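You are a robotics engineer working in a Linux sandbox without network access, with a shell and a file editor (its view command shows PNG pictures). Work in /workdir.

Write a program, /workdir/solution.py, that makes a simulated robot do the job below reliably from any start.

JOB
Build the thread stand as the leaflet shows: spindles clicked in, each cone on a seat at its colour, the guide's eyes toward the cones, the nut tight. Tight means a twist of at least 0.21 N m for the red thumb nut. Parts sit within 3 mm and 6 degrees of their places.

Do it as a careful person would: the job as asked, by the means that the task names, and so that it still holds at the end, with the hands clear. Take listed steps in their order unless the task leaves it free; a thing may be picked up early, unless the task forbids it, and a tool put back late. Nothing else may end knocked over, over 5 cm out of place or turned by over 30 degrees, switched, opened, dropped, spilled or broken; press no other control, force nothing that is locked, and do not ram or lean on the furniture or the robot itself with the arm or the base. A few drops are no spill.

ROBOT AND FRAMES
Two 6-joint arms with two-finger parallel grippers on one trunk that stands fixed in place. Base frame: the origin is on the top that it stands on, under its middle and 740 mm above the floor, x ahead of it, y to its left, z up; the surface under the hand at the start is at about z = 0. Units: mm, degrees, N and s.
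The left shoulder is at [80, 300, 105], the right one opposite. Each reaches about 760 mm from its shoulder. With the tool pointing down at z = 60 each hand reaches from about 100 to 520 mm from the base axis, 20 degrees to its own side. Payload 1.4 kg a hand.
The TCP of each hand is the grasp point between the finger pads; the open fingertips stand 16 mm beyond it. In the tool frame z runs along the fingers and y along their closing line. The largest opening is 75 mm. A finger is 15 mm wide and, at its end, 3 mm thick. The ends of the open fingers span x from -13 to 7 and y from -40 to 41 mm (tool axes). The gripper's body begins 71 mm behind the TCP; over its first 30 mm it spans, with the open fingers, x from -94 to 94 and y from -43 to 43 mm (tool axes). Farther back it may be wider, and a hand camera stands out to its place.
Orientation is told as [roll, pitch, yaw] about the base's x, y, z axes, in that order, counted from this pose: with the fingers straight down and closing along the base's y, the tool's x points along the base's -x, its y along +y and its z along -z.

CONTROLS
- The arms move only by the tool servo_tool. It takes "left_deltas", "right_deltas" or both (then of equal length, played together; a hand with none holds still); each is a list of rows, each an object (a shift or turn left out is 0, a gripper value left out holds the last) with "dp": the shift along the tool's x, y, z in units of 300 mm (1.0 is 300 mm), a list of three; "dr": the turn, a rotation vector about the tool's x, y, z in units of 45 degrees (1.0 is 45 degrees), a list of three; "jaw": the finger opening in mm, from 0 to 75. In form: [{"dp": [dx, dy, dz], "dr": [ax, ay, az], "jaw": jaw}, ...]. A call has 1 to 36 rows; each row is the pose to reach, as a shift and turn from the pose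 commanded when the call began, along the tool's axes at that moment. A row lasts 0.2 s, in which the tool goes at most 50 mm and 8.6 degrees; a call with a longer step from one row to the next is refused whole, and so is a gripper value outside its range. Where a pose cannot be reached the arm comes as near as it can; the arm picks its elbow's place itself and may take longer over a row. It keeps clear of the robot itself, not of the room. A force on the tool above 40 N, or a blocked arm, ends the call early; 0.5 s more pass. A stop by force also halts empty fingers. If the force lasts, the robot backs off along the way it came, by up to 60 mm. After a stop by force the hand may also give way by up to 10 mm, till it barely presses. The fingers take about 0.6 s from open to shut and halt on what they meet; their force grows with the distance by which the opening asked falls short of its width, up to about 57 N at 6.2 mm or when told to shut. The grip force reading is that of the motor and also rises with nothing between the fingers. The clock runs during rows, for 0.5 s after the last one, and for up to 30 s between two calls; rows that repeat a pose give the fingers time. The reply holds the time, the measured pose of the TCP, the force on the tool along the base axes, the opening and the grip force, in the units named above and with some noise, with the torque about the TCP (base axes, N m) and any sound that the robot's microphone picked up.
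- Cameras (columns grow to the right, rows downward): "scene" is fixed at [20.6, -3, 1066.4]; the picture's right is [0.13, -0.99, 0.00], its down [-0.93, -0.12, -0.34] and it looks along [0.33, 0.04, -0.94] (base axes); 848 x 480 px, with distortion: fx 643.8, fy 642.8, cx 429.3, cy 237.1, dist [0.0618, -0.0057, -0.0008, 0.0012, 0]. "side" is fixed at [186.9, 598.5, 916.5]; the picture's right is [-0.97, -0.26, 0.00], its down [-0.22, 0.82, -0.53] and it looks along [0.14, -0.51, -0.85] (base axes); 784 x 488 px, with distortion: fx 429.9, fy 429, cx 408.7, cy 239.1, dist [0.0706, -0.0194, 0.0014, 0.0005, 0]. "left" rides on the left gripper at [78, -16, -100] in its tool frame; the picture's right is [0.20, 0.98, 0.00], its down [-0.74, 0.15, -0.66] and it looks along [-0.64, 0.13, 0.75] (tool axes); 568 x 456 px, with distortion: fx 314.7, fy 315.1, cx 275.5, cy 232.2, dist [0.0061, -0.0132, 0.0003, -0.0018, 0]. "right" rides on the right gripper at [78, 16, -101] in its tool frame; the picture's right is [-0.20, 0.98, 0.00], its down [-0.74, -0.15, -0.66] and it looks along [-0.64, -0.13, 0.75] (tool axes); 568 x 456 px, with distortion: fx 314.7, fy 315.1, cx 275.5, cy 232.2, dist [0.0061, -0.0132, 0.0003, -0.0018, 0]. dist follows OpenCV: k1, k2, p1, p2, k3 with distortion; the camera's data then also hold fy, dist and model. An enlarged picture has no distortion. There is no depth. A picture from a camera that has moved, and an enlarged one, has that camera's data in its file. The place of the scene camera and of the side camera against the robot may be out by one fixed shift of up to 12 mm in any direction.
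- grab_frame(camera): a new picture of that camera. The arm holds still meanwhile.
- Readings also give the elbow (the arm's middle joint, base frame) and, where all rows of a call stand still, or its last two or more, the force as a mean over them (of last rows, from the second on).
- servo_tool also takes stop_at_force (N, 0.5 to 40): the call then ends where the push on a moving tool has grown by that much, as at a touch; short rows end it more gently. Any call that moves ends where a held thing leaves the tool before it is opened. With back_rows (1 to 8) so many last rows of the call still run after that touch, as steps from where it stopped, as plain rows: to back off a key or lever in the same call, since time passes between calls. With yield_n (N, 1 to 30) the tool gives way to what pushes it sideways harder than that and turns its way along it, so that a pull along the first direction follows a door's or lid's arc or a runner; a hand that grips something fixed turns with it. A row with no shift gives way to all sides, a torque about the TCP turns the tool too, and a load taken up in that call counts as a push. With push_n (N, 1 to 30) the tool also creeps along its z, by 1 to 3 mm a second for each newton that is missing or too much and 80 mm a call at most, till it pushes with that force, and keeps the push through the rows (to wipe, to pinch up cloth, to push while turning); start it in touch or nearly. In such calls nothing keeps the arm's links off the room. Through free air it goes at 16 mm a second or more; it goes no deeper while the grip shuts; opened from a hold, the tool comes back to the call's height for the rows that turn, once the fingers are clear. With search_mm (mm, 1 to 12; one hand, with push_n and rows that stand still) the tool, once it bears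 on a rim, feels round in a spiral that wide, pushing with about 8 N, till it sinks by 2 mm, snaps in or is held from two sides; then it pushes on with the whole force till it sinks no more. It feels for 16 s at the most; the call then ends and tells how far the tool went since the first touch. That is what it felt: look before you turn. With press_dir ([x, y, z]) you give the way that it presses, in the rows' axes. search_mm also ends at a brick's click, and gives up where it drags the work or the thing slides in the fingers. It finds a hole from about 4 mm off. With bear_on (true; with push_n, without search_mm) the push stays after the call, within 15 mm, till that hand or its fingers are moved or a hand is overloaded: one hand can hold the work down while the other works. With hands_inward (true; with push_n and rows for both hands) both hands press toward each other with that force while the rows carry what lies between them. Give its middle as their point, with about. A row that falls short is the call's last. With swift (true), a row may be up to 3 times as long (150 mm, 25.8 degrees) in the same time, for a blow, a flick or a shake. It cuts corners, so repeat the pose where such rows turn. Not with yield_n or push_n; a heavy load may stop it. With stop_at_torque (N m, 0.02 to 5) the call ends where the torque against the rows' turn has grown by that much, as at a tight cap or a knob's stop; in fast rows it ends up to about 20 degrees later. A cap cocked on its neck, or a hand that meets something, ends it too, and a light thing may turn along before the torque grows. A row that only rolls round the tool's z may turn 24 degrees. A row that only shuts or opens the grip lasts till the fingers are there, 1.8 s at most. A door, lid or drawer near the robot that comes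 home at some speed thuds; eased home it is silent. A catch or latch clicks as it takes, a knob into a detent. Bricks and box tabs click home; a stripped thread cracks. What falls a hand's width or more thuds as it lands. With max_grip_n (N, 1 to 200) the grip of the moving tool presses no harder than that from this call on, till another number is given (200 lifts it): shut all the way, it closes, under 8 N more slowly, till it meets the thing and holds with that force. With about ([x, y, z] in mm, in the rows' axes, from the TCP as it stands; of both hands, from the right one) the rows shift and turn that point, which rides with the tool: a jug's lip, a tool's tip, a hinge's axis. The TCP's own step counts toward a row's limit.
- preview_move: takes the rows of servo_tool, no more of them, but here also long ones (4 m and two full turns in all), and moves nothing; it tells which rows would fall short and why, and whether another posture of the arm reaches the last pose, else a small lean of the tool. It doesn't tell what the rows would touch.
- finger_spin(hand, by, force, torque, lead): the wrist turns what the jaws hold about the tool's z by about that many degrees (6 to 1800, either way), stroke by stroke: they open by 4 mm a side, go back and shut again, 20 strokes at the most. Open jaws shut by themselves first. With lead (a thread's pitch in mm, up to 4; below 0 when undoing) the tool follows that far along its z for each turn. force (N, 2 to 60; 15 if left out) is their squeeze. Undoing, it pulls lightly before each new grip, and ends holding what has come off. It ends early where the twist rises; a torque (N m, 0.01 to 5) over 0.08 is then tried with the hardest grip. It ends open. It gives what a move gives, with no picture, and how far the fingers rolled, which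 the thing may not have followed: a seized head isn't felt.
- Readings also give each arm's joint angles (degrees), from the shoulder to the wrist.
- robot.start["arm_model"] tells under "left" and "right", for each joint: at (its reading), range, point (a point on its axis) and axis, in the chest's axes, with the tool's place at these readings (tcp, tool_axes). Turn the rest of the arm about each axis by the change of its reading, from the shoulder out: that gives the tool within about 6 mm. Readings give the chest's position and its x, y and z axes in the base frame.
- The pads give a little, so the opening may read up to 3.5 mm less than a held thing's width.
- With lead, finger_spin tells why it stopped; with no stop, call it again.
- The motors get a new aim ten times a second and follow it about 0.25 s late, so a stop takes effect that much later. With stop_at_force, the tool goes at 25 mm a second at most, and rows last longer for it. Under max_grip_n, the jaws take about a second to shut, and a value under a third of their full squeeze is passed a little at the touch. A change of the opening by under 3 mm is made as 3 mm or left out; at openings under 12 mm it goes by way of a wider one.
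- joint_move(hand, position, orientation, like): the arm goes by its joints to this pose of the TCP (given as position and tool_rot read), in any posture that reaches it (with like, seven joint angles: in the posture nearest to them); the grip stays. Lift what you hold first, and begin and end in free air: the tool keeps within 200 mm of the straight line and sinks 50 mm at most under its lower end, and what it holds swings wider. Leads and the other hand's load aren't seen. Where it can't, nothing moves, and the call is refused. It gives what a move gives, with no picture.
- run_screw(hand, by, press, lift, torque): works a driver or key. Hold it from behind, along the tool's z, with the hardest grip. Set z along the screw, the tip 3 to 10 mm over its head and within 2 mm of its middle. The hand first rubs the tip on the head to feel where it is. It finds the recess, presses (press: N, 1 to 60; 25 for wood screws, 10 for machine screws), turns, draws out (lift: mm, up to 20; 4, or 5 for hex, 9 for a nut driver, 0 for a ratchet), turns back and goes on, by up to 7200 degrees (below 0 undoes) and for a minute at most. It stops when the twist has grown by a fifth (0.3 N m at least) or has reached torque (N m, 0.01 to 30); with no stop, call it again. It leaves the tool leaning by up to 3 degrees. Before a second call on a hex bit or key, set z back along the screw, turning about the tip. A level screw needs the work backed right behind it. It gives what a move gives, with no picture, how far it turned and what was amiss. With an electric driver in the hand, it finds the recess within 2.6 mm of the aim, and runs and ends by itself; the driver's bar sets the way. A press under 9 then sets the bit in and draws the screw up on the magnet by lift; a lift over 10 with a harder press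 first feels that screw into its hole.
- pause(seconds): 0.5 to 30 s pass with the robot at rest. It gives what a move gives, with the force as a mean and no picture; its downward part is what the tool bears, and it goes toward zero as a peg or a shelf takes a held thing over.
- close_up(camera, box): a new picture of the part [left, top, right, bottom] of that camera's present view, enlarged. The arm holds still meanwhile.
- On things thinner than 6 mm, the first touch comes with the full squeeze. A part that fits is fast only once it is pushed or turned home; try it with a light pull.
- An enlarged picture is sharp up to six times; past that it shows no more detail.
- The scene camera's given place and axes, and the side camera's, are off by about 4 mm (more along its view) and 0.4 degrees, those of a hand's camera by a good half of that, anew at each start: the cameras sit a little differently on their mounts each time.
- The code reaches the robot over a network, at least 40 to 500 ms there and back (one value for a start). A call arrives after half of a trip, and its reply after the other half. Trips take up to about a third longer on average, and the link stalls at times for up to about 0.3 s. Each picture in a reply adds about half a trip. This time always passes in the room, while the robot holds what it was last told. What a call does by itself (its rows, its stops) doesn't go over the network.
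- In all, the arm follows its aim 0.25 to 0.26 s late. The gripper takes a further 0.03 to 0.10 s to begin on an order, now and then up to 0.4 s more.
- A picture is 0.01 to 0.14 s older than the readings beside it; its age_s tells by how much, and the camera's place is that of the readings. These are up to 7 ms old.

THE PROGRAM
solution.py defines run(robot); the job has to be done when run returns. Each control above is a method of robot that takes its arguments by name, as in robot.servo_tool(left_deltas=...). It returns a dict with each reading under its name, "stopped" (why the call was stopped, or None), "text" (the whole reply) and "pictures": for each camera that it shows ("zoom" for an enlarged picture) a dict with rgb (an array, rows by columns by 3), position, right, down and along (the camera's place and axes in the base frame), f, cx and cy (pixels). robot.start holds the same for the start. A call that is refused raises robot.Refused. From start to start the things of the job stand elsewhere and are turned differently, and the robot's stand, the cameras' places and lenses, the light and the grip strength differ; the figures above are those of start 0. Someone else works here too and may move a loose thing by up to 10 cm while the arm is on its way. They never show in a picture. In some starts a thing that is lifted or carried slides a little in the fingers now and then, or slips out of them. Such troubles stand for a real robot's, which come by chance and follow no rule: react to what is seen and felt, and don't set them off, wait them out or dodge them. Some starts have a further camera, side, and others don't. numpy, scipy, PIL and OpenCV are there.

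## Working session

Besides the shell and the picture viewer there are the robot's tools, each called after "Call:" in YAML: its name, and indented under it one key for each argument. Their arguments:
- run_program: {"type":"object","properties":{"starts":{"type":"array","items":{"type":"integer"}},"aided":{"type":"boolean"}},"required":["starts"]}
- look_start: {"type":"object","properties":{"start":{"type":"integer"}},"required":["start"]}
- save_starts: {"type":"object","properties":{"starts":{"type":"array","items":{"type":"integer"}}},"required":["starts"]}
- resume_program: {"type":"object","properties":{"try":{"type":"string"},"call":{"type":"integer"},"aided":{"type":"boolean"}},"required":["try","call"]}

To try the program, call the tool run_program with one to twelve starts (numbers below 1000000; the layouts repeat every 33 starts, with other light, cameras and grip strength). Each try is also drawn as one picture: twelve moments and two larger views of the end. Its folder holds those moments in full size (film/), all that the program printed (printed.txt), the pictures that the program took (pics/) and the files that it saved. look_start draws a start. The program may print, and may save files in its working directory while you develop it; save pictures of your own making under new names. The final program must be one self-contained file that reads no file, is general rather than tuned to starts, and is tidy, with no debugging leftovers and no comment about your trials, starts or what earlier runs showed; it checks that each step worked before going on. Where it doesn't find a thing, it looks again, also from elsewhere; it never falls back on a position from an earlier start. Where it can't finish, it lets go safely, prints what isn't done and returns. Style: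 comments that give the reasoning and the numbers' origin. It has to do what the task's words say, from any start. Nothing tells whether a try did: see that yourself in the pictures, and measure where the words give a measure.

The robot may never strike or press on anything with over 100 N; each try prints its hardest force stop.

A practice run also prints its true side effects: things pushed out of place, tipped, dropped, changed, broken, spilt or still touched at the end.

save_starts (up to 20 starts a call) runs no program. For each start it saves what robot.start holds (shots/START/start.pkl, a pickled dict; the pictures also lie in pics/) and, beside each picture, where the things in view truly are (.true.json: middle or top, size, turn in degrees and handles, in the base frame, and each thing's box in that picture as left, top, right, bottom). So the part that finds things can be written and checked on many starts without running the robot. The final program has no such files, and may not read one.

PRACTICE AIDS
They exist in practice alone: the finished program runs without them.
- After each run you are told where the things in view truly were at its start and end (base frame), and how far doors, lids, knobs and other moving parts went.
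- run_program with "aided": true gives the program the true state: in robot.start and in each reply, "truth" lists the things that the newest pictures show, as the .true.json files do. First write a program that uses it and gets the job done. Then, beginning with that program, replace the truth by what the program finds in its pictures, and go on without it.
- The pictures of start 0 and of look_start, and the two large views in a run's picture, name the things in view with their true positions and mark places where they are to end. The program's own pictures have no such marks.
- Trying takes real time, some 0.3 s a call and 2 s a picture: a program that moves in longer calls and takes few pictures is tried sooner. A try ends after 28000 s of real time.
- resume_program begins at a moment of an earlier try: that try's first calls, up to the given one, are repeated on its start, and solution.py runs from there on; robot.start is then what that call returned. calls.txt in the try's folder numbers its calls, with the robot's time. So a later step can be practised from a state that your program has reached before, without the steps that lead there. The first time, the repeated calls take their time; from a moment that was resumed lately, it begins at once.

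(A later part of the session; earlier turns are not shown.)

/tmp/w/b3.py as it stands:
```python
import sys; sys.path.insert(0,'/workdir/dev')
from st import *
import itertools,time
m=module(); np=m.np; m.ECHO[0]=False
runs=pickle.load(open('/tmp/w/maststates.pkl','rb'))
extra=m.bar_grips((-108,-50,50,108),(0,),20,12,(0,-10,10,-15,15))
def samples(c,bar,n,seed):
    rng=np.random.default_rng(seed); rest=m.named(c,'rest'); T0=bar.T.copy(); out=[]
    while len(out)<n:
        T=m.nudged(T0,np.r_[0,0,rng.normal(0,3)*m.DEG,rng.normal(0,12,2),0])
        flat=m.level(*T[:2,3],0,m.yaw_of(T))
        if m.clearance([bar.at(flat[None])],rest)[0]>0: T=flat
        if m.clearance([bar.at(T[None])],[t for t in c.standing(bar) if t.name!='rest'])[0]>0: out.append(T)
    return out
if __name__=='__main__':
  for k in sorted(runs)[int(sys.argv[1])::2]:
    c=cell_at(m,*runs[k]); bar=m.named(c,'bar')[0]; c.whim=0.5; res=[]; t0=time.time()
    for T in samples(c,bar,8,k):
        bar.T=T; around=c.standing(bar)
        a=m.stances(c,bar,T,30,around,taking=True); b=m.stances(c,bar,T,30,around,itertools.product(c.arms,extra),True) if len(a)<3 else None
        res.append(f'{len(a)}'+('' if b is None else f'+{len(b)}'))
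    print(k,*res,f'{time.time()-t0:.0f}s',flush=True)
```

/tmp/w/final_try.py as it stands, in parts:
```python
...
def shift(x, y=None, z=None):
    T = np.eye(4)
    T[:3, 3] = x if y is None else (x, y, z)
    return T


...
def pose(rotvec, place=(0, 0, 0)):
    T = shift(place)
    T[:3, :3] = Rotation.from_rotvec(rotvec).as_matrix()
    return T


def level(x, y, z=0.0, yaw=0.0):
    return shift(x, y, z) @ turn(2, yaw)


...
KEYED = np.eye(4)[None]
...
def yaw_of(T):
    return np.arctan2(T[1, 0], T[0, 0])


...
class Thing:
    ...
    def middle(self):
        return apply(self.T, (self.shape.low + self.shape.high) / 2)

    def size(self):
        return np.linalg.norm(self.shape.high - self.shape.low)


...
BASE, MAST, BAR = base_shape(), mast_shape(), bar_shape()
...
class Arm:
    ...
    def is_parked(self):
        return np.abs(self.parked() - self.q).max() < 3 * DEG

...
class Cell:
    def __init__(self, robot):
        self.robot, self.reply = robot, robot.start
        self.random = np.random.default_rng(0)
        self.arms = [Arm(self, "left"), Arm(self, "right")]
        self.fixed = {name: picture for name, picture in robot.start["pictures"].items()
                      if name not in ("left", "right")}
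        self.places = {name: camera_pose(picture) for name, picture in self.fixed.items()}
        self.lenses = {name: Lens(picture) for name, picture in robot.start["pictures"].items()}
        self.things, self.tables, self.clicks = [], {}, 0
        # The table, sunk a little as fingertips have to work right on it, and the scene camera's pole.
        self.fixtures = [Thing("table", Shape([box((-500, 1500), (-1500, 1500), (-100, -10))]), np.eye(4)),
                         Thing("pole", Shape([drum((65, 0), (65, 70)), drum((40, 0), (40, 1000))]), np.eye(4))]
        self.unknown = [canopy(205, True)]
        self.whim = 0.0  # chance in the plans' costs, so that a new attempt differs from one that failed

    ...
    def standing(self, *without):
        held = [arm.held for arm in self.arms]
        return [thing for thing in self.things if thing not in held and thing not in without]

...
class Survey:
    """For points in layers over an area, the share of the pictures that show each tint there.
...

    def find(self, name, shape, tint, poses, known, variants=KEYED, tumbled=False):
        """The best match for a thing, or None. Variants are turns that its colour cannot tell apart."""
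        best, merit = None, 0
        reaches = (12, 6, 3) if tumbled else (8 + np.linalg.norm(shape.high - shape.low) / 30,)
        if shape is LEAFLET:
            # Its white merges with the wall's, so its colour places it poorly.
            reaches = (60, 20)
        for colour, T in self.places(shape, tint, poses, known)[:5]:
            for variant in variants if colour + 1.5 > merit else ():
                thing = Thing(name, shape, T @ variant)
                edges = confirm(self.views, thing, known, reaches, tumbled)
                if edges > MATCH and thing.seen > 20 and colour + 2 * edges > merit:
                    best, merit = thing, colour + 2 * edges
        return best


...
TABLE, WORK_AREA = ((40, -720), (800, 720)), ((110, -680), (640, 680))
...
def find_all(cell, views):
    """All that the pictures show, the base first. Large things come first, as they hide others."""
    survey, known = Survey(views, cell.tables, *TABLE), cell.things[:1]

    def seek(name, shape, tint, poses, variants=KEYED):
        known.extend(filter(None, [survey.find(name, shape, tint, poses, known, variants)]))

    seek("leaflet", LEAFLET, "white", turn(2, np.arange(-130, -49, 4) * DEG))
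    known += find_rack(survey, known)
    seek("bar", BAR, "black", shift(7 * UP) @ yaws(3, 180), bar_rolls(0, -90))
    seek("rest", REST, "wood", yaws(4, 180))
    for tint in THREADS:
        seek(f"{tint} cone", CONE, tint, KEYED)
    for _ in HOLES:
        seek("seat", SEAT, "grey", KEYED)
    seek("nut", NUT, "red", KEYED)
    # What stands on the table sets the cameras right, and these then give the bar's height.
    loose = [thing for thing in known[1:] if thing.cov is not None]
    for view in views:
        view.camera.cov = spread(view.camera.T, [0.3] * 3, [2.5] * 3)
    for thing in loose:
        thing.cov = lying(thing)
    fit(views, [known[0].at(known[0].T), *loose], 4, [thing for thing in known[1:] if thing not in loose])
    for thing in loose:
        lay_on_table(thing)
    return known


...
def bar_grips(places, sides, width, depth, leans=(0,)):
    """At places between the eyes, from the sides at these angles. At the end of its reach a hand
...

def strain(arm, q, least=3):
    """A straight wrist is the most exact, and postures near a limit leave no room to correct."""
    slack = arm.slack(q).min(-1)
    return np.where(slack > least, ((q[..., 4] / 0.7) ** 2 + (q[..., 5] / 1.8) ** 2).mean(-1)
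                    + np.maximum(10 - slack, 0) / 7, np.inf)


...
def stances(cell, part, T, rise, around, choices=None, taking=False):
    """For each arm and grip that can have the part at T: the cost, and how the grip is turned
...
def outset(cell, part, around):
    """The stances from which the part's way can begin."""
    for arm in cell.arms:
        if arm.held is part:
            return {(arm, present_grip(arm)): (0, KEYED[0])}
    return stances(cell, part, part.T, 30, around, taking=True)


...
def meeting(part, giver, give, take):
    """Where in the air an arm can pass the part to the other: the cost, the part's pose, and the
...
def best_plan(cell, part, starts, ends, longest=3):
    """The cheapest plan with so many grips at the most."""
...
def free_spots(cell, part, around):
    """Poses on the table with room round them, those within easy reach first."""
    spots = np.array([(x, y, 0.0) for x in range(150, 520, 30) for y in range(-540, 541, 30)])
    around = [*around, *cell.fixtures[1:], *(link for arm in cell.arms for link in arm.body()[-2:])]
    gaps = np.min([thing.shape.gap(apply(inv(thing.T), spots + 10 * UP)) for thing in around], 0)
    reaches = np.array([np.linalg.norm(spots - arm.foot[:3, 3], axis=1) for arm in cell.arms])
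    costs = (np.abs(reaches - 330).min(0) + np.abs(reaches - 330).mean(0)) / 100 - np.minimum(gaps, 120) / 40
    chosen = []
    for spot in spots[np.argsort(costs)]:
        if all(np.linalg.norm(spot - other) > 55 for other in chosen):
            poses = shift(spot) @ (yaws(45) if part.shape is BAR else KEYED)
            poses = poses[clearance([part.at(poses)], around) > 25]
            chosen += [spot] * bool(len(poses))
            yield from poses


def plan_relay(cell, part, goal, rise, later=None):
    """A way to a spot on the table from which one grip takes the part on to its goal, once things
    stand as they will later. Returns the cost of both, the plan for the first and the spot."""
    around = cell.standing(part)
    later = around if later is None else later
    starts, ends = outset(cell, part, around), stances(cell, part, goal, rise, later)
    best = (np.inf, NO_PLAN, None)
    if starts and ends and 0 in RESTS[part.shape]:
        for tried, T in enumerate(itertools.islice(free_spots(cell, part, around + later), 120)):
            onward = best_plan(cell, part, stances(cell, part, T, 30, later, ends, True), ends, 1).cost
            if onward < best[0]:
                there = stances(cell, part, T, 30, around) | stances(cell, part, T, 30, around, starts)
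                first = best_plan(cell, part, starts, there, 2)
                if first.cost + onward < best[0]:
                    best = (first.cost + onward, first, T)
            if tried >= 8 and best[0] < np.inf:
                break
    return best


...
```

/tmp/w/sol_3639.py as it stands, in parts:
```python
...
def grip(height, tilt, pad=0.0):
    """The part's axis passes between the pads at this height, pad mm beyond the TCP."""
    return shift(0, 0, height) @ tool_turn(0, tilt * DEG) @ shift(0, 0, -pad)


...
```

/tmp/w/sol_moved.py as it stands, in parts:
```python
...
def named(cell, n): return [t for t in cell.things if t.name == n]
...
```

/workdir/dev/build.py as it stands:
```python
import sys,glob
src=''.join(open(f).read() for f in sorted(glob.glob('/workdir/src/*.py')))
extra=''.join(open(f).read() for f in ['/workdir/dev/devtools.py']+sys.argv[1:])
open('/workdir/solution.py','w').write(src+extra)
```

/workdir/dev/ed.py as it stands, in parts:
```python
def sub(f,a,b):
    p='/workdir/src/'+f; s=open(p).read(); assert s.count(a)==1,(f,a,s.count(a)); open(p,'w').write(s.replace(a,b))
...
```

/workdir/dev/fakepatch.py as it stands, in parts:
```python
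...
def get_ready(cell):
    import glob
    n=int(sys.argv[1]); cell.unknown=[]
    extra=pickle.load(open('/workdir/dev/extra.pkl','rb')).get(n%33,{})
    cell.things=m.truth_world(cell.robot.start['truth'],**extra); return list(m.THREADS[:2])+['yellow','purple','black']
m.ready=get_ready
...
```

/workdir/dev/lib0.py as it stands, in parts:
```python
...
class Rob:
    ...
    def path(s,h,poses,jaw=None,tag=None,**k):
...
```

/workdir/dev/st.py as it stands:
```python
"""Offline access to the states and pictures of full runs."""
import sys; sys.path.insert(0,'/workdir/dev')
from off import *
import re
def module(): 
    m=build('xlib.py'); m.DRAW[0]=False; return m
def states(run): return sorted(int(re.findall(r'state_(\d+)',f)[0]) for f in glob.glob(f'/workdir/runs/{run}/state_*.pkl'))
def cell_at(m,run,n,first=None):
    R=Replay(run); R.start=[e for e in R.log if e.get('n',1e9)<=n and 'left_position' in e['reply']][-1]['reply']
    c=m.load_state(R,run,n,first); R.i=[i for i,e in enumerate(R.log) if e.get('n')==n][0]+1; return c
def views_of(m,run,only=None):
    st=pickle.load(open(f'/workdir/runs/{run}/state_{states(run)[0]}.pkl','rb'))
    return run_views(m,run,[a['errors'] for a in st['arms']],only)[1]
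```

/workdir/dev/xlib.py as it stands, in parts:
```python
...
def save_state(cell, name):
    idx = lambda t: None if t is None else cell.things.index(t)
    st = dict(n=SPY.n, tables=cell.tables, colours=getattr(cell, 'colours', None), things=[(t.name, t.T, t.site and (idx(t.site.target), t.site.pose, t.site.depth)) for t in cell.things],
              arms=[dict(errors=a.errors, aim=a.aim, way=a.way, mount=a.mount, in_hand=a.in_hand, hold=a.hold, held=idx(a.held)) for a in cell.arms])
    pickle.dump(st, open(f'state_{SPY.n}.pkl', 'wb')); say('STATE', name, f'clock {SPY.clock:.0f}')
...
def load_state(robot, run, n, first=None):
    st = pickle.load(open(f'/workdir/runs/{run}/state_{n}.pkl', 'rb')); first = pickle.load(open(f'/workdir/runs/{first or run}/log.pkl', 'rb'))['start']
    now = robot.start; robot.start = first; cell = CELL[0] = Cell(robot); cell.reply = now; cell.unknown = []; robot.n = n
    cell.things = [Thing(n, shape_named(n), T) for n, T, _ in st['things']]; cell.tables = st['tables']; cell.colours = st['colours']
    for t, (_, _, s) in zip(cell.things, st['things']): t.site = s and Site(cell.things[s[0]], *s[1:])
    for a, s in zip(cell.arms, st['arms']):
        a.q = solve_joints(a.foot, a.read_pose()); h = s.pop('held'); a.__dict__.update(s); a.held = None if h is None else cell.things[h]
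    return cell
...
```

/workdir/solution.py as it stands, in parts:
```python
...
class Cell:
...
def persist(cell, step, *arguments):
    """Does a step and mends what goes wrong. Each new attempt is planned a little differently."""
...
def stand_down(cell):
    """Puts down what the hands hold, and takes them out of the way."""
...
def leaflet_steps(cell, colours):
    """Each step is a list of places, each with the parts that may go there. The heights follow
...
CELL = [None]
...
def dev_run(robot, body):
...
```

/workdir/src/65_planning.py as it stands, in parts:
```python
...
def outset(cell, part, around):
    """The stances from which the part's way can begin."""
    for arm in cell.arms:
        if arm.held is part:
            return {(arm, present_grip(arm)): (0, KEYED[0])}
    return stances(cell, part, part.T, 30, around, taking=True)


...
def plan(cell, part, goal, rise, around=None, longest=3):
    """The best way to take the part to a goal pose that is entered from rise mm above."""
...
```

```bash
cd /workdir; grep -h "REFOUND" runs/03[4-9]_*/notes.txt runs/04[01]_*/notes.txt | sed -E 's/ov_.*//' | cut -c1-130; cat > /tmp/w/e2.py <<'EOF'
exec(open('/workdir/dev/ed.py').read())
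sub('50_cell.py','''        self.things, self.tables, self.clicks = [], {}, 0
''','''        self.things, self.tables, self.clicks = [], {}, 0
        self.edges = None  # where the table ends, to the right and to the left
''')
sub('55_finding.py','''    def find(self, name, shape, tint, poses, known, variants=KEYED, tumbled=False):''','''    def table_edges(self):
        """The least and the greatest y at which the top shows within the arms' reach. The robot need
        not stand in the table's middle."""
        xs, ys = self.points[0, :, 0, 0], self.points[0, 0, :, 1]
        bare = (self.shares["table"] + self.shares["shade"])[0, (xs > 150) & (xs < 520)].mean(0) > 0.5
        return ys[bare].min(), ys[bare].max()

    def find(self, name, shape, tint, poses, known, variants=KEYED, tumbled=False):''')
sub('55_finding.py','''    survey, known = Survey(views, cell.tables, *TABLE), cell.things[:1]
''','''    survey, known = Survey(views, cell.tables, *TABLE), cell.things[:1]
    cell.edges = survey.table_edges()
''')
sub('65_planning.py','''    """Poses on the table with room round them, those within easy reach first."""
    spots = np.array([(x, y, 0.0) for x in range(150, 520, 30) for y in range(-540, 541, 30)])
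''','''    """Poses on the table with room round them, those within easy reach first. They keep 100 mm from
    the table's edges, or half the part's length."""
    right, left = np.add(cell.edges, np.multiply(max(100, part.size() / 2), (1, -1)))
    spots = np.array([(x, y, 0.0) for x in range(150, 520, 30) for y in range(-540, 541, 30) if right < y < left])
''')
sub('65_planning.py','''    starts, ends = outset(cell, part, around), stances(cell, part, goal, rise, later)
''','''    starts, ends = outset(cell, part, around), stances(cell, part, goal, rise, later)
    if part.shape is BAR and part in cell.standing():
        starts |= stances(cell, part, part.T, 30, around, itertools.product(cell.arms, OUTER_GRIPS), True)
''')
sub('65_planning.py','''

def strain(arm, q, least=3):''','''# These only serve to move the bar on the table. They reach it where it lies close beside its rest,
# which is 40 mm shorter at each end.
OUTER_GRIPS = (bar_grips((-128, -108, -50, 50, 108, 128), (0, 180), 20, 12, (0, -10, 10, -15, 15))
               + bar_grips((-128, -108, -34, 34, 108, 128), (90, -90), 12, 20, (-10, 10)))


def strain(arm, q, least=3):''')
EOF
python3 /tmp/w/e2.py; sed -i "s/cell.tables = st\['tables'\];/cell.tables = st['tables']; cell.edges = st.get('edges') or tuple(np.add([t[1][1, 3] for t in st['things'] if t[0] == 'rack'][0], (-390, 1005)).clip(-720, 712));/; s/st = dict(n=SPY.n, /st = dict(n=SPY.n, edges=cell.edges, /" dev/xlib.py; sed -i "s/; return list(m.THREADS/; cell.edges=tuple(m.named(cell,'rack')[0].T[1,3]+m.np.array([-390,1005])); return list(m.THREADS/" dev/fakepatch.py; grep -c edges dev/xlib.py dev/fakepatch.py; python3 dev/final.py /tmp/w/final_try.py
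```

```text
[370] REFOUND <seat [ 155.9 -448.1    0.1] lean 0.2 yaw -0.0 sup 0.84/249> [-66.55  54.22  -0.14] 
[659] REFOUND <bar [ 520.3 -116.1    0.9] lean 0.7 yaw -92.9 sup 0.90/2777> [ -1.51  -0.06 -35.18] 
[410] REFOUND <seat [ 235.9 -240.5    0.1] lean 0.1 yaw 0.0 sup 0.56/166> [62.29 47.31 -1.02] 
[473] REFOUND <black cone [172.1 286.1   0. ] lean 0.0 yaw -9.5 sup 0.76/1272> [ 0.55 -0.22 -0.08] 
[509] REFOUND <black cone [171.8 286.3   0. ] lean 0.0 yaw -9.3 sup 0.84/1344> [-0.28  0.26  0.  ] 
[172] REFOUND <spindle [ 583.3 -387.8    3.2] lean 51.9 yaw 109.3 sup 0.47/132> [104.84  69.79  -8.14] 
[270] REFOUND <spindle [ 475.6 -456.4   11.3] lean 27.7 yaw 96.1 sup 0.56/141> [-93.95 -73.56   8.33] 
[574] REFOUND <spindle [ 467.6 -578.8    9.2] lean 0.0 yaw -92.3 sup 0.59/456> [-0.45  0.58  0.25] 
[600] REFOUND <spindle [ 467.6 -580.9    8.7] lean 0.0 yaw -92.3 sup 0.61/636> [ 0.02 -2.09 -0.52] 
[625] REFOUND <spindle [ 465.9 -579.     8.7] lean 0.0 yaw -91.1 sup 0.57/544> [-1.73  1.82 -0.06] 
[652] REFOUND <spindle [ 463.3 -580.     5.1] lean 0.2 yaw -140.6 sup 0.70/160> [-2.6  -0.96 -3.53] 
[827] REFOUND <spindle [ 466.3 -579.8    3.4] lean 0.2 yaw -138.1 sup 0.57/339> [ 1.86 -3.31 -0.05] 
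[183] REFOUND <spindle [ 500.8 -565.   102.2] lean 175.8 yaw -167.8 sup 0.43/95> [ 0.99  0.59 93.13] 
[216] REFOUND <spindle [ 500.5 -564.7    9.9] lean 0.2 yaw 12.2 sup 0.73/183> [ -0.29   0.26 -92.22] 
[645] REFOUND <bar [597.5 -72.3   1. ] lean 1.4 yaw -95.5 sup 0.79/2080> [14.9  -2.23  0.71] 
[298] REFOUND <seat [ 430.7 -240.1    0.5] lean 0.1 yaw 0.0 sup 0.90/266> [ 59.63 -19.06   0.48] 
[668] REFOUND <base [374.7 -66.7   0.8] lean 0.0 yaw 11.9 sup 0.39/1764> [0.26 0.71 0.76] 
[804] REFOUND <base [374.5 -66.8   0.5] lean 0.0 yaw 12.0 sup 0.40/1185> [-0.21 -0.11 -0.32] 
[927] REFOUND <base [374.  -67.    0.5] lean 0.0 yaw 12.0 sup 0.40/861> [-0.57 -0.19  0.04] 
[1058] REFOUND <base [374.6 -67.    0.3] lean 0.0 yaw 11.9 sup 0.42/1269> [ 0.61 -0.01 -0.25] 
[1120] REFOUND <base [374.4 -67.2   0. ] lean 0.0 yaw 11.9 sup 0.44/1025> [-0.16 -0.19 -0.28] 
[1171] REFOUND <base [374.5 -67.1   0.4] lean 0.0 yaw 12.0 sup 0.51/1653> [0.11 0.11 0.43] 
[1221] REFOUND <base [374.5 -67.8   0.3] lean 0.0 yaw 11.9 sup 0.47/1372> [-0.01 -0.7  -0.19] 
[1272] REFOUND <base [374.7 -67.3   0.6] lean 0.0 yaw 12.0 sup 0.54/1647> [0.19 0.53 0.3 ] 
[669] REFOUND <base [376.  -67.5   0.4] lean 0.0 yaw -91.0 sup 0.45/1945> [-0.21  0.21  0.42] 
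[683] REFOUND <base [ 370.  -170.3    0.4] lean 0.0 yaw 100.8 sup 0.45/2864> [0.26 0.06 0.44] 
[307] REFOUND <seat [ 414.2 -305.     0.4] lean 0.6 yaw 0.0 sup 0.88/253> [-6.98 67.41  0.31] 
[288] REFOUND <seat [ 378.6 -422.2    0. ] lean 0.1 yaw 129.2 sup 0.93/271> [40.87 29.24  0.01] 
[524] REFOUND <black cone [255.1 109.6   1. ] lean 0.0 yaw 2.9 sup 0.79/1628> [ -1.16   1.58 -50.41] 
[359] REFOUND <seat [ 179.2 -357.8    0.4] lean 0.1 yaw -0.0 sup 0.78/915> [-87.86  35.65  -0.01] 
[661] REFOUND <bar [359.6 300.9   0.8] lean 0.1 yaw 45.9 sup 0.77/2158> [  3.43   0.16 -50.33] 
[657] REFOUND <bar [268.9  89.7   1.7] lean 0.5 yaw 0.3 sup 0.84/3130> [  0.4   -0.97 -24.27] 
[840] REFOUND <nut [ 305.7 -208.1  184. ] lean 0.0 yaw 163.5 sup 0.76/330> [-0.27 -0.29  0.98] 
[373] REFOUND <seat [ 315.5 -174.6    0.9] lean 0.1 yaw 0.0 sup 0.91/269> [ 38.02 -43.8    0.75] 
[432] REFOUND <yellow cone [252.1   9.5   0.5] lean 0.0 yaw 16.4 sup 0.90/1423> [ -0.79   0.05 -46.01] 
[314] REFOUND <seat [ 414.9 -380.8    0.2] lean 0.0 yaw 0.8 sup 0.80/1081> [18.76  9.71 -0.41] 
[494] REFOUND <pink cone [353.8  56.4   1.4] lean 0.0 yaw -2.8 sup 0.80/1901> [ -0.46  -0.08 -48.15] 
[612] REFOUND <bar [498.5 149.9  15.6] lean 0.2 yaw -90.5 sup 0.87/2899> [ -2.54  -0.97 -43.97] 
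[311] REFOUND <seat [ 420.3 -148.8    0.5] lean 0.1 yaw -0.0 sup 0.95/274> [10.6  87.87  0.46] 
[405] REFOUND <seat [ 352.5 -536.3    0. ] lean 0.1 yaw -0.0 sup 0.61/184> [ 52.79 -10.97   0.03] 
[682] REFOUND <bar [361.5 421.3   1.3] lean 1.6 yaw 45.0 sup 0.73/2342> [ -1.31  -0.44 -41.64] 
[731] REFOUND <bar [361.1 420.4   0.9] lean 1.0 yaw 46.3 sup 0.81/3654> [  1.85  -0.45 -48.5 ] 
[511] REFOUND <teal cone [276.  564.6   1.4] lean 0.0 yaw 4.6 sup 0.80/1576> [  0.16   1.57 -42.57] 
dev/xlib.py:2
dev/fakepatch.py:1
unused local places {'score'}
undefined set()
2749 lines
```

```bash
cd /workdir; cat > /tmp/w/b5.py <<'EOF'
import sys; sys.path.insert(0,'/tmp/w')
from b3 import *
for k in [27,0,6,9,10,12,14,19,20,26,28,22][int(sys.argv[1])::2]:
    c=cell_at(m,*runs[k]); bar=m.named(c,'bar')[0]; mast=m.named(c,'mast')[0]; c.whim=0.5; res=[]; t0=time.time()
    goal=mast.T@m.shift(0,0,m.SHOULDER); Ts=samples(c,bar,8,k)
    if k==27: Ts=[m.level(548,157,0,91*m.DEG)@m.shift(0,12.7,0)]+Ts
    n=0
    for T in Ts:
        bar.T=T; around=c.standing(bar)
        if len(m.stances(c,bar,T,30,around,taking=True))>=5 or n>=3: continue
        n+=1; m.meeting.cache_clear(); t1=time.time()
        cost,first,spot=m.plan_relay(c,bar,goal,43)
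        res.append(f'{cost:.1f}'+(f' {"".join(v.arm.name[0] for v in first.moves)} x{first.moves[0].grip.pose[0,3]:.0f} {spot[:2,3]}' if first.moves else '')+f' {time.time()-t1:.0f}s;')
    print(k,*res,flush=True)
EOF
(OMP_NUM_THREADS=1 timeout 550 python3 /tmp/w/b5.py 0 > /tmp/w/o0.txt 2>&1 & OMP_NUM_THREADS=1 timeout 550 python3 /tmp/w/b5.py 1 > /tmp/w/o1.txt 2>&1; wait); sort -n /tmp/w/o0.txt /tmp/w/o1.txt
```

```text
0 10.1 l x-130 [360. 420.] 14s;
6 7.5 l x124 [180.   0.] 18s; 10.1 l x-126 [360. 240.] 18s;
9 inf 7s; inf 7s; inf 7s;
10 7.1 l x48 [240. -30.] 23s; 7.8 l x106 [240. -90.] 23s; 8.3 l x106 [240. -90.] 21s;
12 inf 7s;
14 inf 8s; inf 8s; inf 8s;
19 9.4 l x106 [360. 300.] 11s; 8.8 r x-134 [360. 300.] 11s; 11.2 r x-134 [360. 300.] 11s;
20 8.4 r x133 [360. 150.] 26s; 9.6 l x-126 [360. 150.] 27s; 7.3 r x132 [360. 150.] 29s;
22 12.8 rl x112 [360. 150.] 125s;
26 7.9 l x-124 [270. 120.] 23s; 8.3 l x-106 [330. 120.] 22s; 8.1 l x-104 [270. 120.] 22s;
27 8.9 l x-106 [150.  60.] 13s; 9.5 l x-106 [360. 420.] 12s; 8.4 l x-106 [360. 420.] 12s;
28
```

```bash
cd /workdir; cat > /tmp/w/b6.py <<'EOF'
import sys; sys.path.insert(0,'/tmp/w')
from b3 import *
import collections
for k in [9,12,14]:
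    c=cell_at(m,*runs[k]); bar=m.named(c,'bar')[0]; mast=m.named(c,'mast')[0]; c.whim=0.5
    print(k,[ (a.name,a.is_parked()) for a in c.arms],mast.T[:3,3].round(),'errors',len(c.arms[0].errors), [(t.name,t.T[:2,3].round()) for t in c.things if t.name in('nut','rack','rest')])
    goal=mast.T@m.shift(0,0,m.SHOULDER); Ts=samples(c,bar,8,k)
    for T in Ts:
        bar.T=T; around=c.standing(bar)
        if len(m.stances(c,bar,T,30,around,taking=True))>=5: continue
        starts=m.stances(c,bar,T,30,around,itertools.product(c.arms,m.OUTER_GRIPS),True); ends=m.stances(c,bar,goal,43,around)
        print(' starts',collections.Counter((a.name,round(g.pose[0,3],-1)) for a,g in starts),'ends',[(a.name,g.width,g.pose[:3,3].round(),round(v[0],1)) for (a,g),v in ends.items()][:6],len(ends))
        n=0;ok=0
        for S in itertools.islice(m.free_spots(c,bar,around+around),400):
            n+=1; on=m.best_plan(c,bar,m.stances(c,bar,S,30,around,ends,True),ends,1).cost
            if on<np.inf and ok<5: ok+=1; print('  spot',n,S[:2,3],round(m.yaw_of(S)/m.DEG),round(on,1),len(m.stances(c,bar,S,30,around,starts)))
        print(' spots',n)
        break
EOF
python3 /tmp/w/b6.py 2>&1 | cut -c1-420; for r in 034_start75 034_start45 034_start113; do grep -E "PLAN.*bar|TROUBLE" runs/$r/notes.txt | cut -c1-110 | tail -4; done
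```

```text
9 [('left', np.True_), ('right', np.False_)] [ 405. -167.    7.] errors 29 [('rack', array([ 501., -504.])), ('rest', array([506.,  56.])), ('nut', array([ 493., -338.]))]
 starts Counter({('right', np.float64(130.0)): 12, ('right', np.float64(110.0)): 11, ('right', np.float64(50.0)): 4, ('right', np.float64(60.0)): 4, ('left', np.float64(-130.0)): 3, ('left', np.float64(-110.0)): 3, ('right', np.float64(120.0)): 1}) ends [('left', 12, array([-110.,   -8.,    6.]), np.float64(4.7)), ('left', 12, array([-106.,   -8.,    6.]), np.float64(6.0)), ('left', 12, array([-36.,  -8.,   6.]), np.
 spots 190
12 [('left', np.True_), ('right', np.False_)] [ 354. -223.    6.] errors 29 [('rack', array([ 430., -567.])), ('rest', array([449.,  -3.])), ('nut', array([ 498., -441.]))]
 starts Counter({('left', np.float64(-130.0)): 7, ('right', np.float64(-120.0)): 6, ('left', np.float64(-110.0)): 5, ('right', np.float64(-100.0)): 4}) ends [('left', 12, array([-110.,   -8.,    6.]), np.float64(6.0)), ('left', 12, array([-36.,  -8.,   6.]), np.float64(5.8)), ('left', 12, array([32., -8.,  6.]), np.float64(6.6)), ('left', 12, array([-112.,   -8.,    6.]), np.float64(7.8)), ('left', 12, array([-38.,  
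 spots 126
14 [('left', np.True_), ('right', np.False_)] [ 406. -213.    6.] errors 29 [('rack', array([ 486., -515.])), ('rest', array([503.,  52.])), ('nut', array([ 507., -263.]))]
 starts Counter({('left', np.float64(-130.0)): 19, ('left', np.float64(-110.0)): 17, ('left', np.float64(120.0)): 2, ('right', np.float64(130.0)): 2, ('left', np.float64(100.0)): 1}) ends [('left', 12, array([-110.,   -8.,    6.]), np.float64(5.4)), ('left', 12, array([-106.,   -8.,    6.]), np.float64(7.7)), ('left', 12, array([-36.,  -8.,   6.]), np.float64(5.5)), ('left', 12, array([-32.,  -8.,   6.]), np.float64(
 spots 197
[645] TROUBLE no grip takes the bar to its place Traceback (most recent call last):
[645] PLAN relay bar 19.32 inf [] None
[645] PLAN bar 19.32 [('right', 20, 41), ('left', 12, 90)]
[811] PLAN turn bar 6.29 [np.float64(3.4), np.float64(4.7), np.float64(4.8)]
[626] TROUBLE the bar has slipped out of the fingers e 1881, in lift
[659] PLAN relay bar 12.17 inf [] None
[659] PLAN bar 12.17 [('right', 20, 25), ('left', 12, 90)]
[828] PLAN turn bar 4.77 [np.float64(2.0), np.float64(3.0), np.float64(3.0)]
[535] PLAN relay bar 13.95 inf [] None
[535] PLAN bar 13.95 [('left', 20, 10), ('right', 12, 90)]
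[758] PLAN turn bar 6.00 [np.float64(3.4), np.float64(4.3), np.float64(4.5)]
```

```bash
cd /workdir; cat > /tmp/w/e3.py <<'EOF'
exec(open('/workdir/dev/ed.py').read())
sub('65_planning.py','''    if part.shape is BAR and part in cell.standing():
        starts |= stances(cell, part, part.T, 30, around, itertools.product(cell.arms, OUTER_GRIPS), True)
''','')
sub('65_planning.py','''    return stances(cell, part, part.T, 30, around, taking=True)
''','''    found = stances(cell, part, part.T, 30, around, taking=True)
    if part.shape is BAR and cell.whim >= 1:
        found |= stances(cell, part, part.T, 30, around, itertools.product(cell.arms, OUTER_GRIPS), True)
    return found
''')
sub('65_planning.py','''# These only serve to move the bar on the table. They reach it where it lies close beside its rest,
# which is 40 mm shorter at each end.
''','''# Grips far from the bar's middle bear more twist, so they are kept for the third attempt on. They
# reach a bar that lies close beside its rest, which is 40 mm shorter at each end.
''')
EOF
python3 /tmp/w/e3.py; cat > /tmp/w/b5.py <<'EOF'
import sys; sys.path.insert(0,'/tmp/w')
from b3 import *
for k in [9,12,14,27,0,6,10,19,20,26][int(sys.argv[1])::2]:
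    c=cell_at(m,*runs[k]); bar=m.named(c,'bar')[0]; mast=m.named(c,'mast')[0]; c.whim=1; res=[]; t0=time.time()
    goal=mast.T@m.shift(0,0,m.SHOULDER); Ts=samples(c,bar,8,k)
    if k==27: Ts=[m.level(548,157,0,91*m.DEG)@m.shift(0,12.7,0)]+Ts
    n=0
    for T in Ts:
        bar.T=T; around=c.standing(bar)
        if len(m.stances(c,bar,T,30,around,taking=True))>=5 or n>=3: continue
        n+=1; m.meeting.cache_clear(); t1=time.time()
        best=m.plan(c,bar,goal,43); spot=None; cost=best.cost
        if cost>m.AWKWARD:
            cost2,first,s=m.plan_relay(c,bar,goal,43)
            if cost2+2<cost: cost,best,spot=cost2,first,s[:2,3]
        res.append(f'{cost:.1f} '+' '.join(f'{v.arm.name[0]}{v.grip.width}@{v.grip.pose[0,3]:.0f}' for v in best.moves)+f' {spot} {time.time()-t1:.0f}s;')
    print(k,*res,flush=True)
EOF
(OMP_NUM_THREADS=1 timeout 560 python3 /tmp/w/b5.py 0 > /tmp/w/o0.txt 2>&1 & OMP_NUM_THREADS=1 timeout 560 python3 /tmp/w/b5.py 1 > /tmp/w/o1.txt 2>&1; wait); sort -n /tmp/w/o0.txt /tmp/w/o1.txt
```

```text
0 12.4 l20@-130 r20@26 None 37s;
6 8.6 l20@124 [180.   0.] 54s; 11.0 l20@-130 r20@26 None 29s;
9 13.5 l20@-132 r12@32 None 46s; 12.5 l20@-56 r12@36 None 78s; 13.8 l20@-114 r12@-36 None 18s;
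10 4.2 l20@46 None 4s; 4.7 l20@104 None 5s; 4.5 l20@104 None 4s;
12 8.5 l20@-134 None 3s;
14 11.8 l20@-130 r12@-36 None 18s; 12.0 l20@-130 r12@-36 None 17s; 10.9 l20@-112 r12@-36 None 14s;
19 11.5 l20@126 r12@-36 None 25s; 9.7 r20@-134 [360. 300.] 69s; 12.6 l20@-123 r12@-36 None 60s;
20 8.6 r20@133 [360. 150.] 41s; 9.9 l20@-126 [360. 150.] 52s; 9.8 r20@130 l12@-32 None 36s;
27 9.2 l20@-106 [360. 420.] 75s; 9.4 l20@-106 [360. 420.] 82s; 9.2 l20@-126 [360. 420.] 88s;
```

```bash
cd /workdir; cat > dev/x22.py <<'EOF'
_outset = outset
def outset(cell, part, around):
    if part.shape is BAR and part in cell.standing() and not part.haunts:
        return stances(cell, part, part.T, 30, around, itertools.product(cell.arms, [g for g in OUTER_GRIPS if abs(g.pose[0, 3]) > 90]), True)
    return _outset(cell, part, around)
_take_up = take_up
def take_up(cell, part, moves):
    if part.shape is BAR: print('bar', [(v.arm.name[0], v.grip.width, round(v.grip.pose[0, 3])) for v in moves])
    return _take_up(cell, part, moves)
def body(robot):
    cell = CELL[0] = Cell(robot); DRAW[0] = False
    persist(cell, rise_from_start)
    steps = leaflet_steps(cell, persist(cell, get_ready)); print('edges', cell.edges); DRAW[0] = True
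    for name in ('mast', 'bar'):
        (site, (part,)), = steps[name]
        persist(cell, fit_part, part, site)
    print('done'); stand_down(cell)
def run(robot): dev_run(robot, body)
EOF
python3 dev/build.py dev/xlib.py dev/x22.py; python3 -c "
import ast;ast.parse(open('/workdir/solution.py').read())"
```

```text
(no output)
```

Call:
run_program:
  starts: [76,113,45,75]
  aided: false

```text
start 76: the program ran to its end; ended at 739 s after 441 calls; force stops 0; side effects: none; picture: runs/046_start76/film.png
truly, at the start (base frame, mm): thread stand base middle [246.0, 100.0, 20.0], turned 4.0 degrees; grey cone seat middle [305.0, -143.0, 17.0], turned 67.0 degrees; teal thread cone middle [186.0, 454.0, 50.0], turned 7.0 degrees; grey cone seat middle [269.0, -240.0, 17.0], turned 160.0 degrees; pink thread cone middle [347.0, 243.0, 50.0], turned 61.0 degrees; grey cone seat middle [141.0, -366.0, 17.0], turned -11.0 degrees; yellow thread cone middle [243.0, 290.0, 50.0], turned 10.0 degrees; grey cone seat middle [392.0, -87.0, 17.0], turned -96.0 degrees; purple thread cone middle [370.0, 366.0, 50.0], turned 148.0 degrees; grey cone seat middle [409.0, -236.0, 17.0], turned 118.0 degrees; black thread cone middle [308.0, 483.0, 50.0], turned 82.0 degrees; square mast middle [485.0, -315.0, 104.0], turned -90.0 degrees; thread guide bar middle [511.0, 431.0, 19.0], turned 97.0 degrees; steel spindle middle [485.0, -105.0, 57.0], turned 90.0 degrees; steel spindle middle [485.0, -147.0, 57.0], turned 90.0 degrees; steel spindle middle [485.0, -189.0, 57.0], turned 90.0 degrees
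truly, at the end (base frame, mm): thread stand base middle [246.0, 100.0, 20.0], turned 4.0 degrees; grey cone seat middle [305.0, -143.0, 17.0], turned 67.0 degrees; teal thread cone middle [186.0, 454.0, 50.0], turned 7.0 degrees; grey cone seat middle [269.0, -240.0, 17.0], turned 160.0 degrees; pink thread cone middle [347.0, 243.0, 50.0], turned 61.0 degrees; grey cone seat middle [141.0, -366.0, 17.0], turned -11.0 degrees; yellow thread cone middle [243.0, 290.0, 50.0], turned 10.0 degrees; grey cone seat middle [392.0, -87.0, 17.0], turned -96.0 degrees; purple thread cone middle [370.0, 366.0, 50.0], turned 148.0 degrees; grey cone seat middle [409.0, -236.0, 17.0], turned 118.0 degrees; black thread cone middle [308.0, 483.0, 50.0], turned 82.0 degrees; square mast middle [243.0, 140.0, 103.0], turned 4.0 degrees; thread guide bar middle [244.0, 127.0, 177.0], turned 4.0 degrees; steel spindle middle [485.0, -105.0, 57.0], turned 90.0 degrees; steel spindle middle [485.0, -147.0, 57.0], turned 90.0 degrees; steel spindle middle [485.0, -189.0, 57.0], turned 90.0 degrees
edges (np.float64(-596.0), np.float64(712.0))
Trouble: the mast is stuck on its way down.
Trouble: the mast does not go in.
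Trouble: the mast does not go in.
bar [('l', 20, 104)]
done
calls 441 clock 739 real 886 cpu 83

start 113: the program ran to its end; ended at 851 s after 366 calls; force stops 0; side effects: none; picture: runs/046_start113/film.png
truly, at the start (base frame, mm): thread stand base middle [365.0, -210.0, 20.0], turned -91.0 degrees; grey cone seat middle [161.0, -293.0, 17.0], turned -169.0 degrees; teal thread cone middle [375.0, 312.0, 50.0], turned -56.0 degrees; grey cone seat middle [140.0, -459.0, 17.0], turned 118.0 degrees; pink thread cone middle [399.0, 99.0, 50.0], turned -62.0 degrees; grey cone seat middle [230.0, -663.0, 17.0], turned 97.0 degrees; yellow thread cone middle [203.0, -98.0, 50.0], turned -29.0 degrees; grey cone seat middle [233.0, -450.0, 17.0], turned -12.0 degrees; purple thread cone middle [396.0, 189.0, 50.0], turned 160.0 degrees; grey cone seat middle [311.0, -592.0, 17.0], turned 72.0 degrees; black thread cone middle [246.0, 166.0, 50.0], turned -153.0 degrees; square mast middle [485.0, -615.0, 104.0], turned -90.0 degrees; thread guide bar middle [531.0, 99.0, 6.0], turned -87.0 degrees; steel spindle middle [485.0, -405.0, 57.0], turned 90.0 degrees; steel spindle middle [485.0, -447.0, 57.0], turned 90.0 degrees; steel spindle middle [485.0, -489.0, 57.0], turned 90.0 degrees
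truly, at the end (base frame, mm): thread stand base middle [361.0, -115.0, 20.0], turned -90.0 degrees; grey cone seat middle [161.0, -293.0, 17.0], turned -169.0 degrees; teal thread cone middle [375.0, 312.0, 50.0], turned -56.0 degrees; grey cone seat middle [140.0, -459.0, 17.0], turned 118.0 degrees; pink thread cone middle [399.0, 99.0, 50.0], turned -62.0 degrees; grey cone seat middle [230.0, -663.0, 17.0], turned 97.0 degrees; yellow thread cone middle [203.0, -98.0, 50.0], turned -29.0 degrees; grey cone seat middle [233.0, -450.0, 17.0], turned -12.0 degrees; purple thread cone middle [396.0, 189.0, 50.0], turned 160.0 degrees; grey cone seat middle [311.0, -592.0, 17.0], turned 72.0 degrees; black thread cone middle [246.0, 166.0, 50.0], turned -153.0 degrees; square mast middle [402.0, -115.0, 103.0], turned -91.0 degrees; thread guide bar middle [389.0, -116.0, 177.0], turned -89.0 degrees; steel spindle middle [485.0, -405.0, 57.0], turned 90.0 degrees; steel spindle middle [485.0, -447.0, 57.0], turned 90.0 degrees; steel spindle middle [485.0, -489.0, 57.0], turned 90.0 degrees
edges (np.float64(-720.0), np.float64(496.0))
bar [('l', 20, -110), ('r', 12, 110)]
Trouble: the bar sits 14 mm too high.
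bar [('l', 12, -40)]
Trouble: the bar is not where it was.
Trouble: the bar is nowhere to be seen.
Trouble: no grip takes the bar to its place.
Trouble: no grip takes the bar to its place.
Trouble: no grip takes the bar to its place.
Trouble: no grip takes the bar to its place.
Trouble: no grip takes the bar to its place.
Trouble: no grip takes the bar to its place.
Traceback (most recent call last):
  File "solution.py", line 2842, in dev_run
    try: body(SPY)
         ~~~~^^^^^
  File "solution.py", line 2896, in body
    persist(cell, fit_part, part, site)
    ~~~~~~~^^^^^^^^^^^^^^^^^^^^^^^^^^^^
  File "solution.py", line 2597, in persist
    raise Trouble(last)
<run_path>.Trouble: no grip takes the bar to its place

calls 366 clock 851 real 1349 cpu 663

start 45: the program ran to its end; ended at 582 s after 259 calls; force stops 0; side effects: none; picture: runs/046_start45/film.png
truly, at the start (base frame, mm): thread stand base middle [317.0, -219.0, 20.0], turned -90.0 degrees; grey cone seat middle [229.0, -498.0, 17.0], turned -35.0 degrees; teal thread cone middle [217.0, 188.0, 50.0], turned -160.0 degrees; grey cone seat middle [49.0, -434.0, 17.0], turned -41.0 degrees; pink thread cone middle [304.0, 44.0, 50.0], turned 84.0 degrees; grey cone seat middle [167.0, -616.0, 17.0], turned 149.0 degrees; yellow thread cone middle [188.0, -52.0, 50.0], turned 106.0 degrees; grey cone seat middle [368.0, -465.0, 17.0], turned -111.0 degrees; purple thread cone middle [324.0, 160.0, 50.0], turned 119.0 degrees; grey cone seat middle [293.0, -648.0, 17.0], turned -21.0 degrees; black thread cone middle [162.0, 96.0, 50.0], turned 63.0 degrees; square mast middle [435.0, -665.0, 104.0], turned -90.0 degrees; thread guide bar middle [512.0, -107.0, 6.0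], turned -92.0 degrees; steel spindle middle [435.0, -455.0, 57.0], turned 90.0 degrees; steel spindle middle [435.0, -497.0, 57.0], turned 90.0 degrees; steel spindle middle [435.0, -539.0, 57.0], turned 90.0 degrees
truly, at the end (base frame, mm): thread stand base middle [317.0, -219.0, 20.0], turned -90.0 degrees; grey cone seat middle [229.0, -498.0, 17.0], turned -35.0 degrees; teal thread cone middle [217.0, 188.0, 50.0], turned -160.0 degrees; grey cone seat middle [49.0, -434.0, 17.0], turned -41.0 degrees; pink thread cone middle [304.0, 44.0, 50.0], turned 84.0 degrees; grey cone seat middle [167.0, -616.0, 17.0], turned 149.0 degrees; yellow thread cone middle [188.0, -52.0, 50.0], turned 106.0 degrees; grey cone seat middle [368.0, -465.0, 17.0], turned -111.0 degrees; purple thread cone middle [324.0, 160.0, 50.0], turned 119.0 degrees; grey cone seat middle [293.0, -648.0, 17.0], turned -21.0 degrees; black thread cone middle [162.0, 96.0, 50.0], turned 63.0 degrees; square mast middle [357.0, -219.0, 103.0], turned -90.0 degrees; thread guide bar middle [344.0, -219.0, 177.0], turned -90.0 degrees; steel spindle middle [435.0, -455.0, 57.0], turned 90.0 degrees; steel spindle middle [435.0, -497.0, 57.0], turned 90.0 degrees; steel spindle middle [435.0, -539.0, 57.0], turned 90.0 degrees
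edges (np.float64(-720.0), np.float64(448.0))
bar [('l', 20, -134)]
done
calls 259 clock 582 real 620 cpu 131

start 75: the program ran to its end; ended at 1552 s after 845 calls; force stops 0; side effects: cone mast is still touched; picture: runs/046_start75/film.png
truly, at the start (base frame, mm): thread stand base middle [356.0, -167.0, 20.0], turned -99.0 degrees; grey cone seat middle [151.0, -408.0, 17.0], turned 18.0 degrees; teal thread cone middle [139.0, 228.0, 50.0], turned 153.0 degrees; grey cone seat middle [212.0, -533.0, 17.0], turned 152.0 degrees; pink thread cone middle [409.0, 87.0, 50.0], turned 120.0 degrees; grey cone seat middle [210.0, -702.0, 17.0], turned -145.0 degrees; yellow thread cone middle [157.0, -56.0, 50.0], turned 85.0 degrees; grey cone seat middle [347.0, -408.0, 17.0], turned -124.0 degrees; purple thread cone middle [262.0, 69.0, 50.0], turned -160.0 degrees; grey cone seat middle [329.0, -540.0, 17.0], turned 76.0 degrees; black thread cone middle [138.0, 55.0, 50.0], turned -20.0 degrees; square mast middle [485.0, -615.0, 104.0], turned -90.0 degrees; thread guide bar middle [562.0, -79.0, 6.0], turned -92.0 degrees; steel spindle middle [485.0, -405.0, 57.0], turned 90.0 degrees; steel spindle middle [485.0, -447.0, 57.0], turned 90.0 degrees; steel spindle middle [485.0, -489.0, 57.0], turned 90.0 degrees
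truly, at the end (base frame, mm): thread stand base middle [356.0, -167.0, 20.0], turned -99.0 degrees; grey cone seat middle [151.0, -408.0, 17.0], turned 18.0 degrees; teal thread cone middle [139.0, 228.0, 50.0], turned 153.0 degrees; grey cone seat middle [212.0, -533.0, 17.0], turned 152.0 degrees; pink thread cone middle [409.0, 87.0, 50.0], turned 120.0 degrees; grey cone seat middle [210.0, -702.0, 17.0], turned -145.0 degrees; yellow thread cone middle [157.0, -56.0, 50.0], turned 85.0 degrees; grey cone seat middle [347.0, -408.0, 17.0], turned -124.0 degrees; purple thread cone middle [262.0, 69.0, 50.0], turned -160.0 degrees; grey cone seat middle [329.0, -540.0, 17.0], turned 76.0 degrees; black thread cone middle [138.0, 55.0, 50.0], turned -20.0 degrees; square mast middle [385.0, -165.0, 117.0], turned -99.0 degrees; thread guide bar middle [562.0, -79.0, 6.0], turned -92.0 degrees; steel spindle middle [485.0, -405.0, 57.0], turned 90.0 degrees; steel spindle middle [485.0, -447.0, 57.0], turned 90.0 degrees; steel spindle middle [485.0, -489.0, 57.0], turned 90.0 degrees
edges (np.float64(-720.0), np.float64(496.0))
Trouble: the mast does not go in.
Trouble: the mast does not go in.
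Trouble: the mast does not go in.
Trouble: the mast and its place do not show clearly.
Trouble: the mast and its place do not show clearly.
Trouble: the mast does not go in.
Trouble: the mast does not go in.
Trouble: the mast and its place do not show clearly.
Trouble: the mast does not go in.
Traceback (most recent call last):
  File "solution.py", line 2842, in dev_run
    try: body(SPY)
         ~~~~^^^^^
  File "solution.py", line 2896, in body
    persist(cell, fit_part, part, site)
    ~~~~~~~^^^^^^^^^^^^^^^^^^^^^^^^^^^^
  File "solution.py", line 2597, in persist
    raise Trouble(last)
<run_path>.Trouble: the mast does not go in

calls 845 clock 1552 real 1818 cpu 180
```

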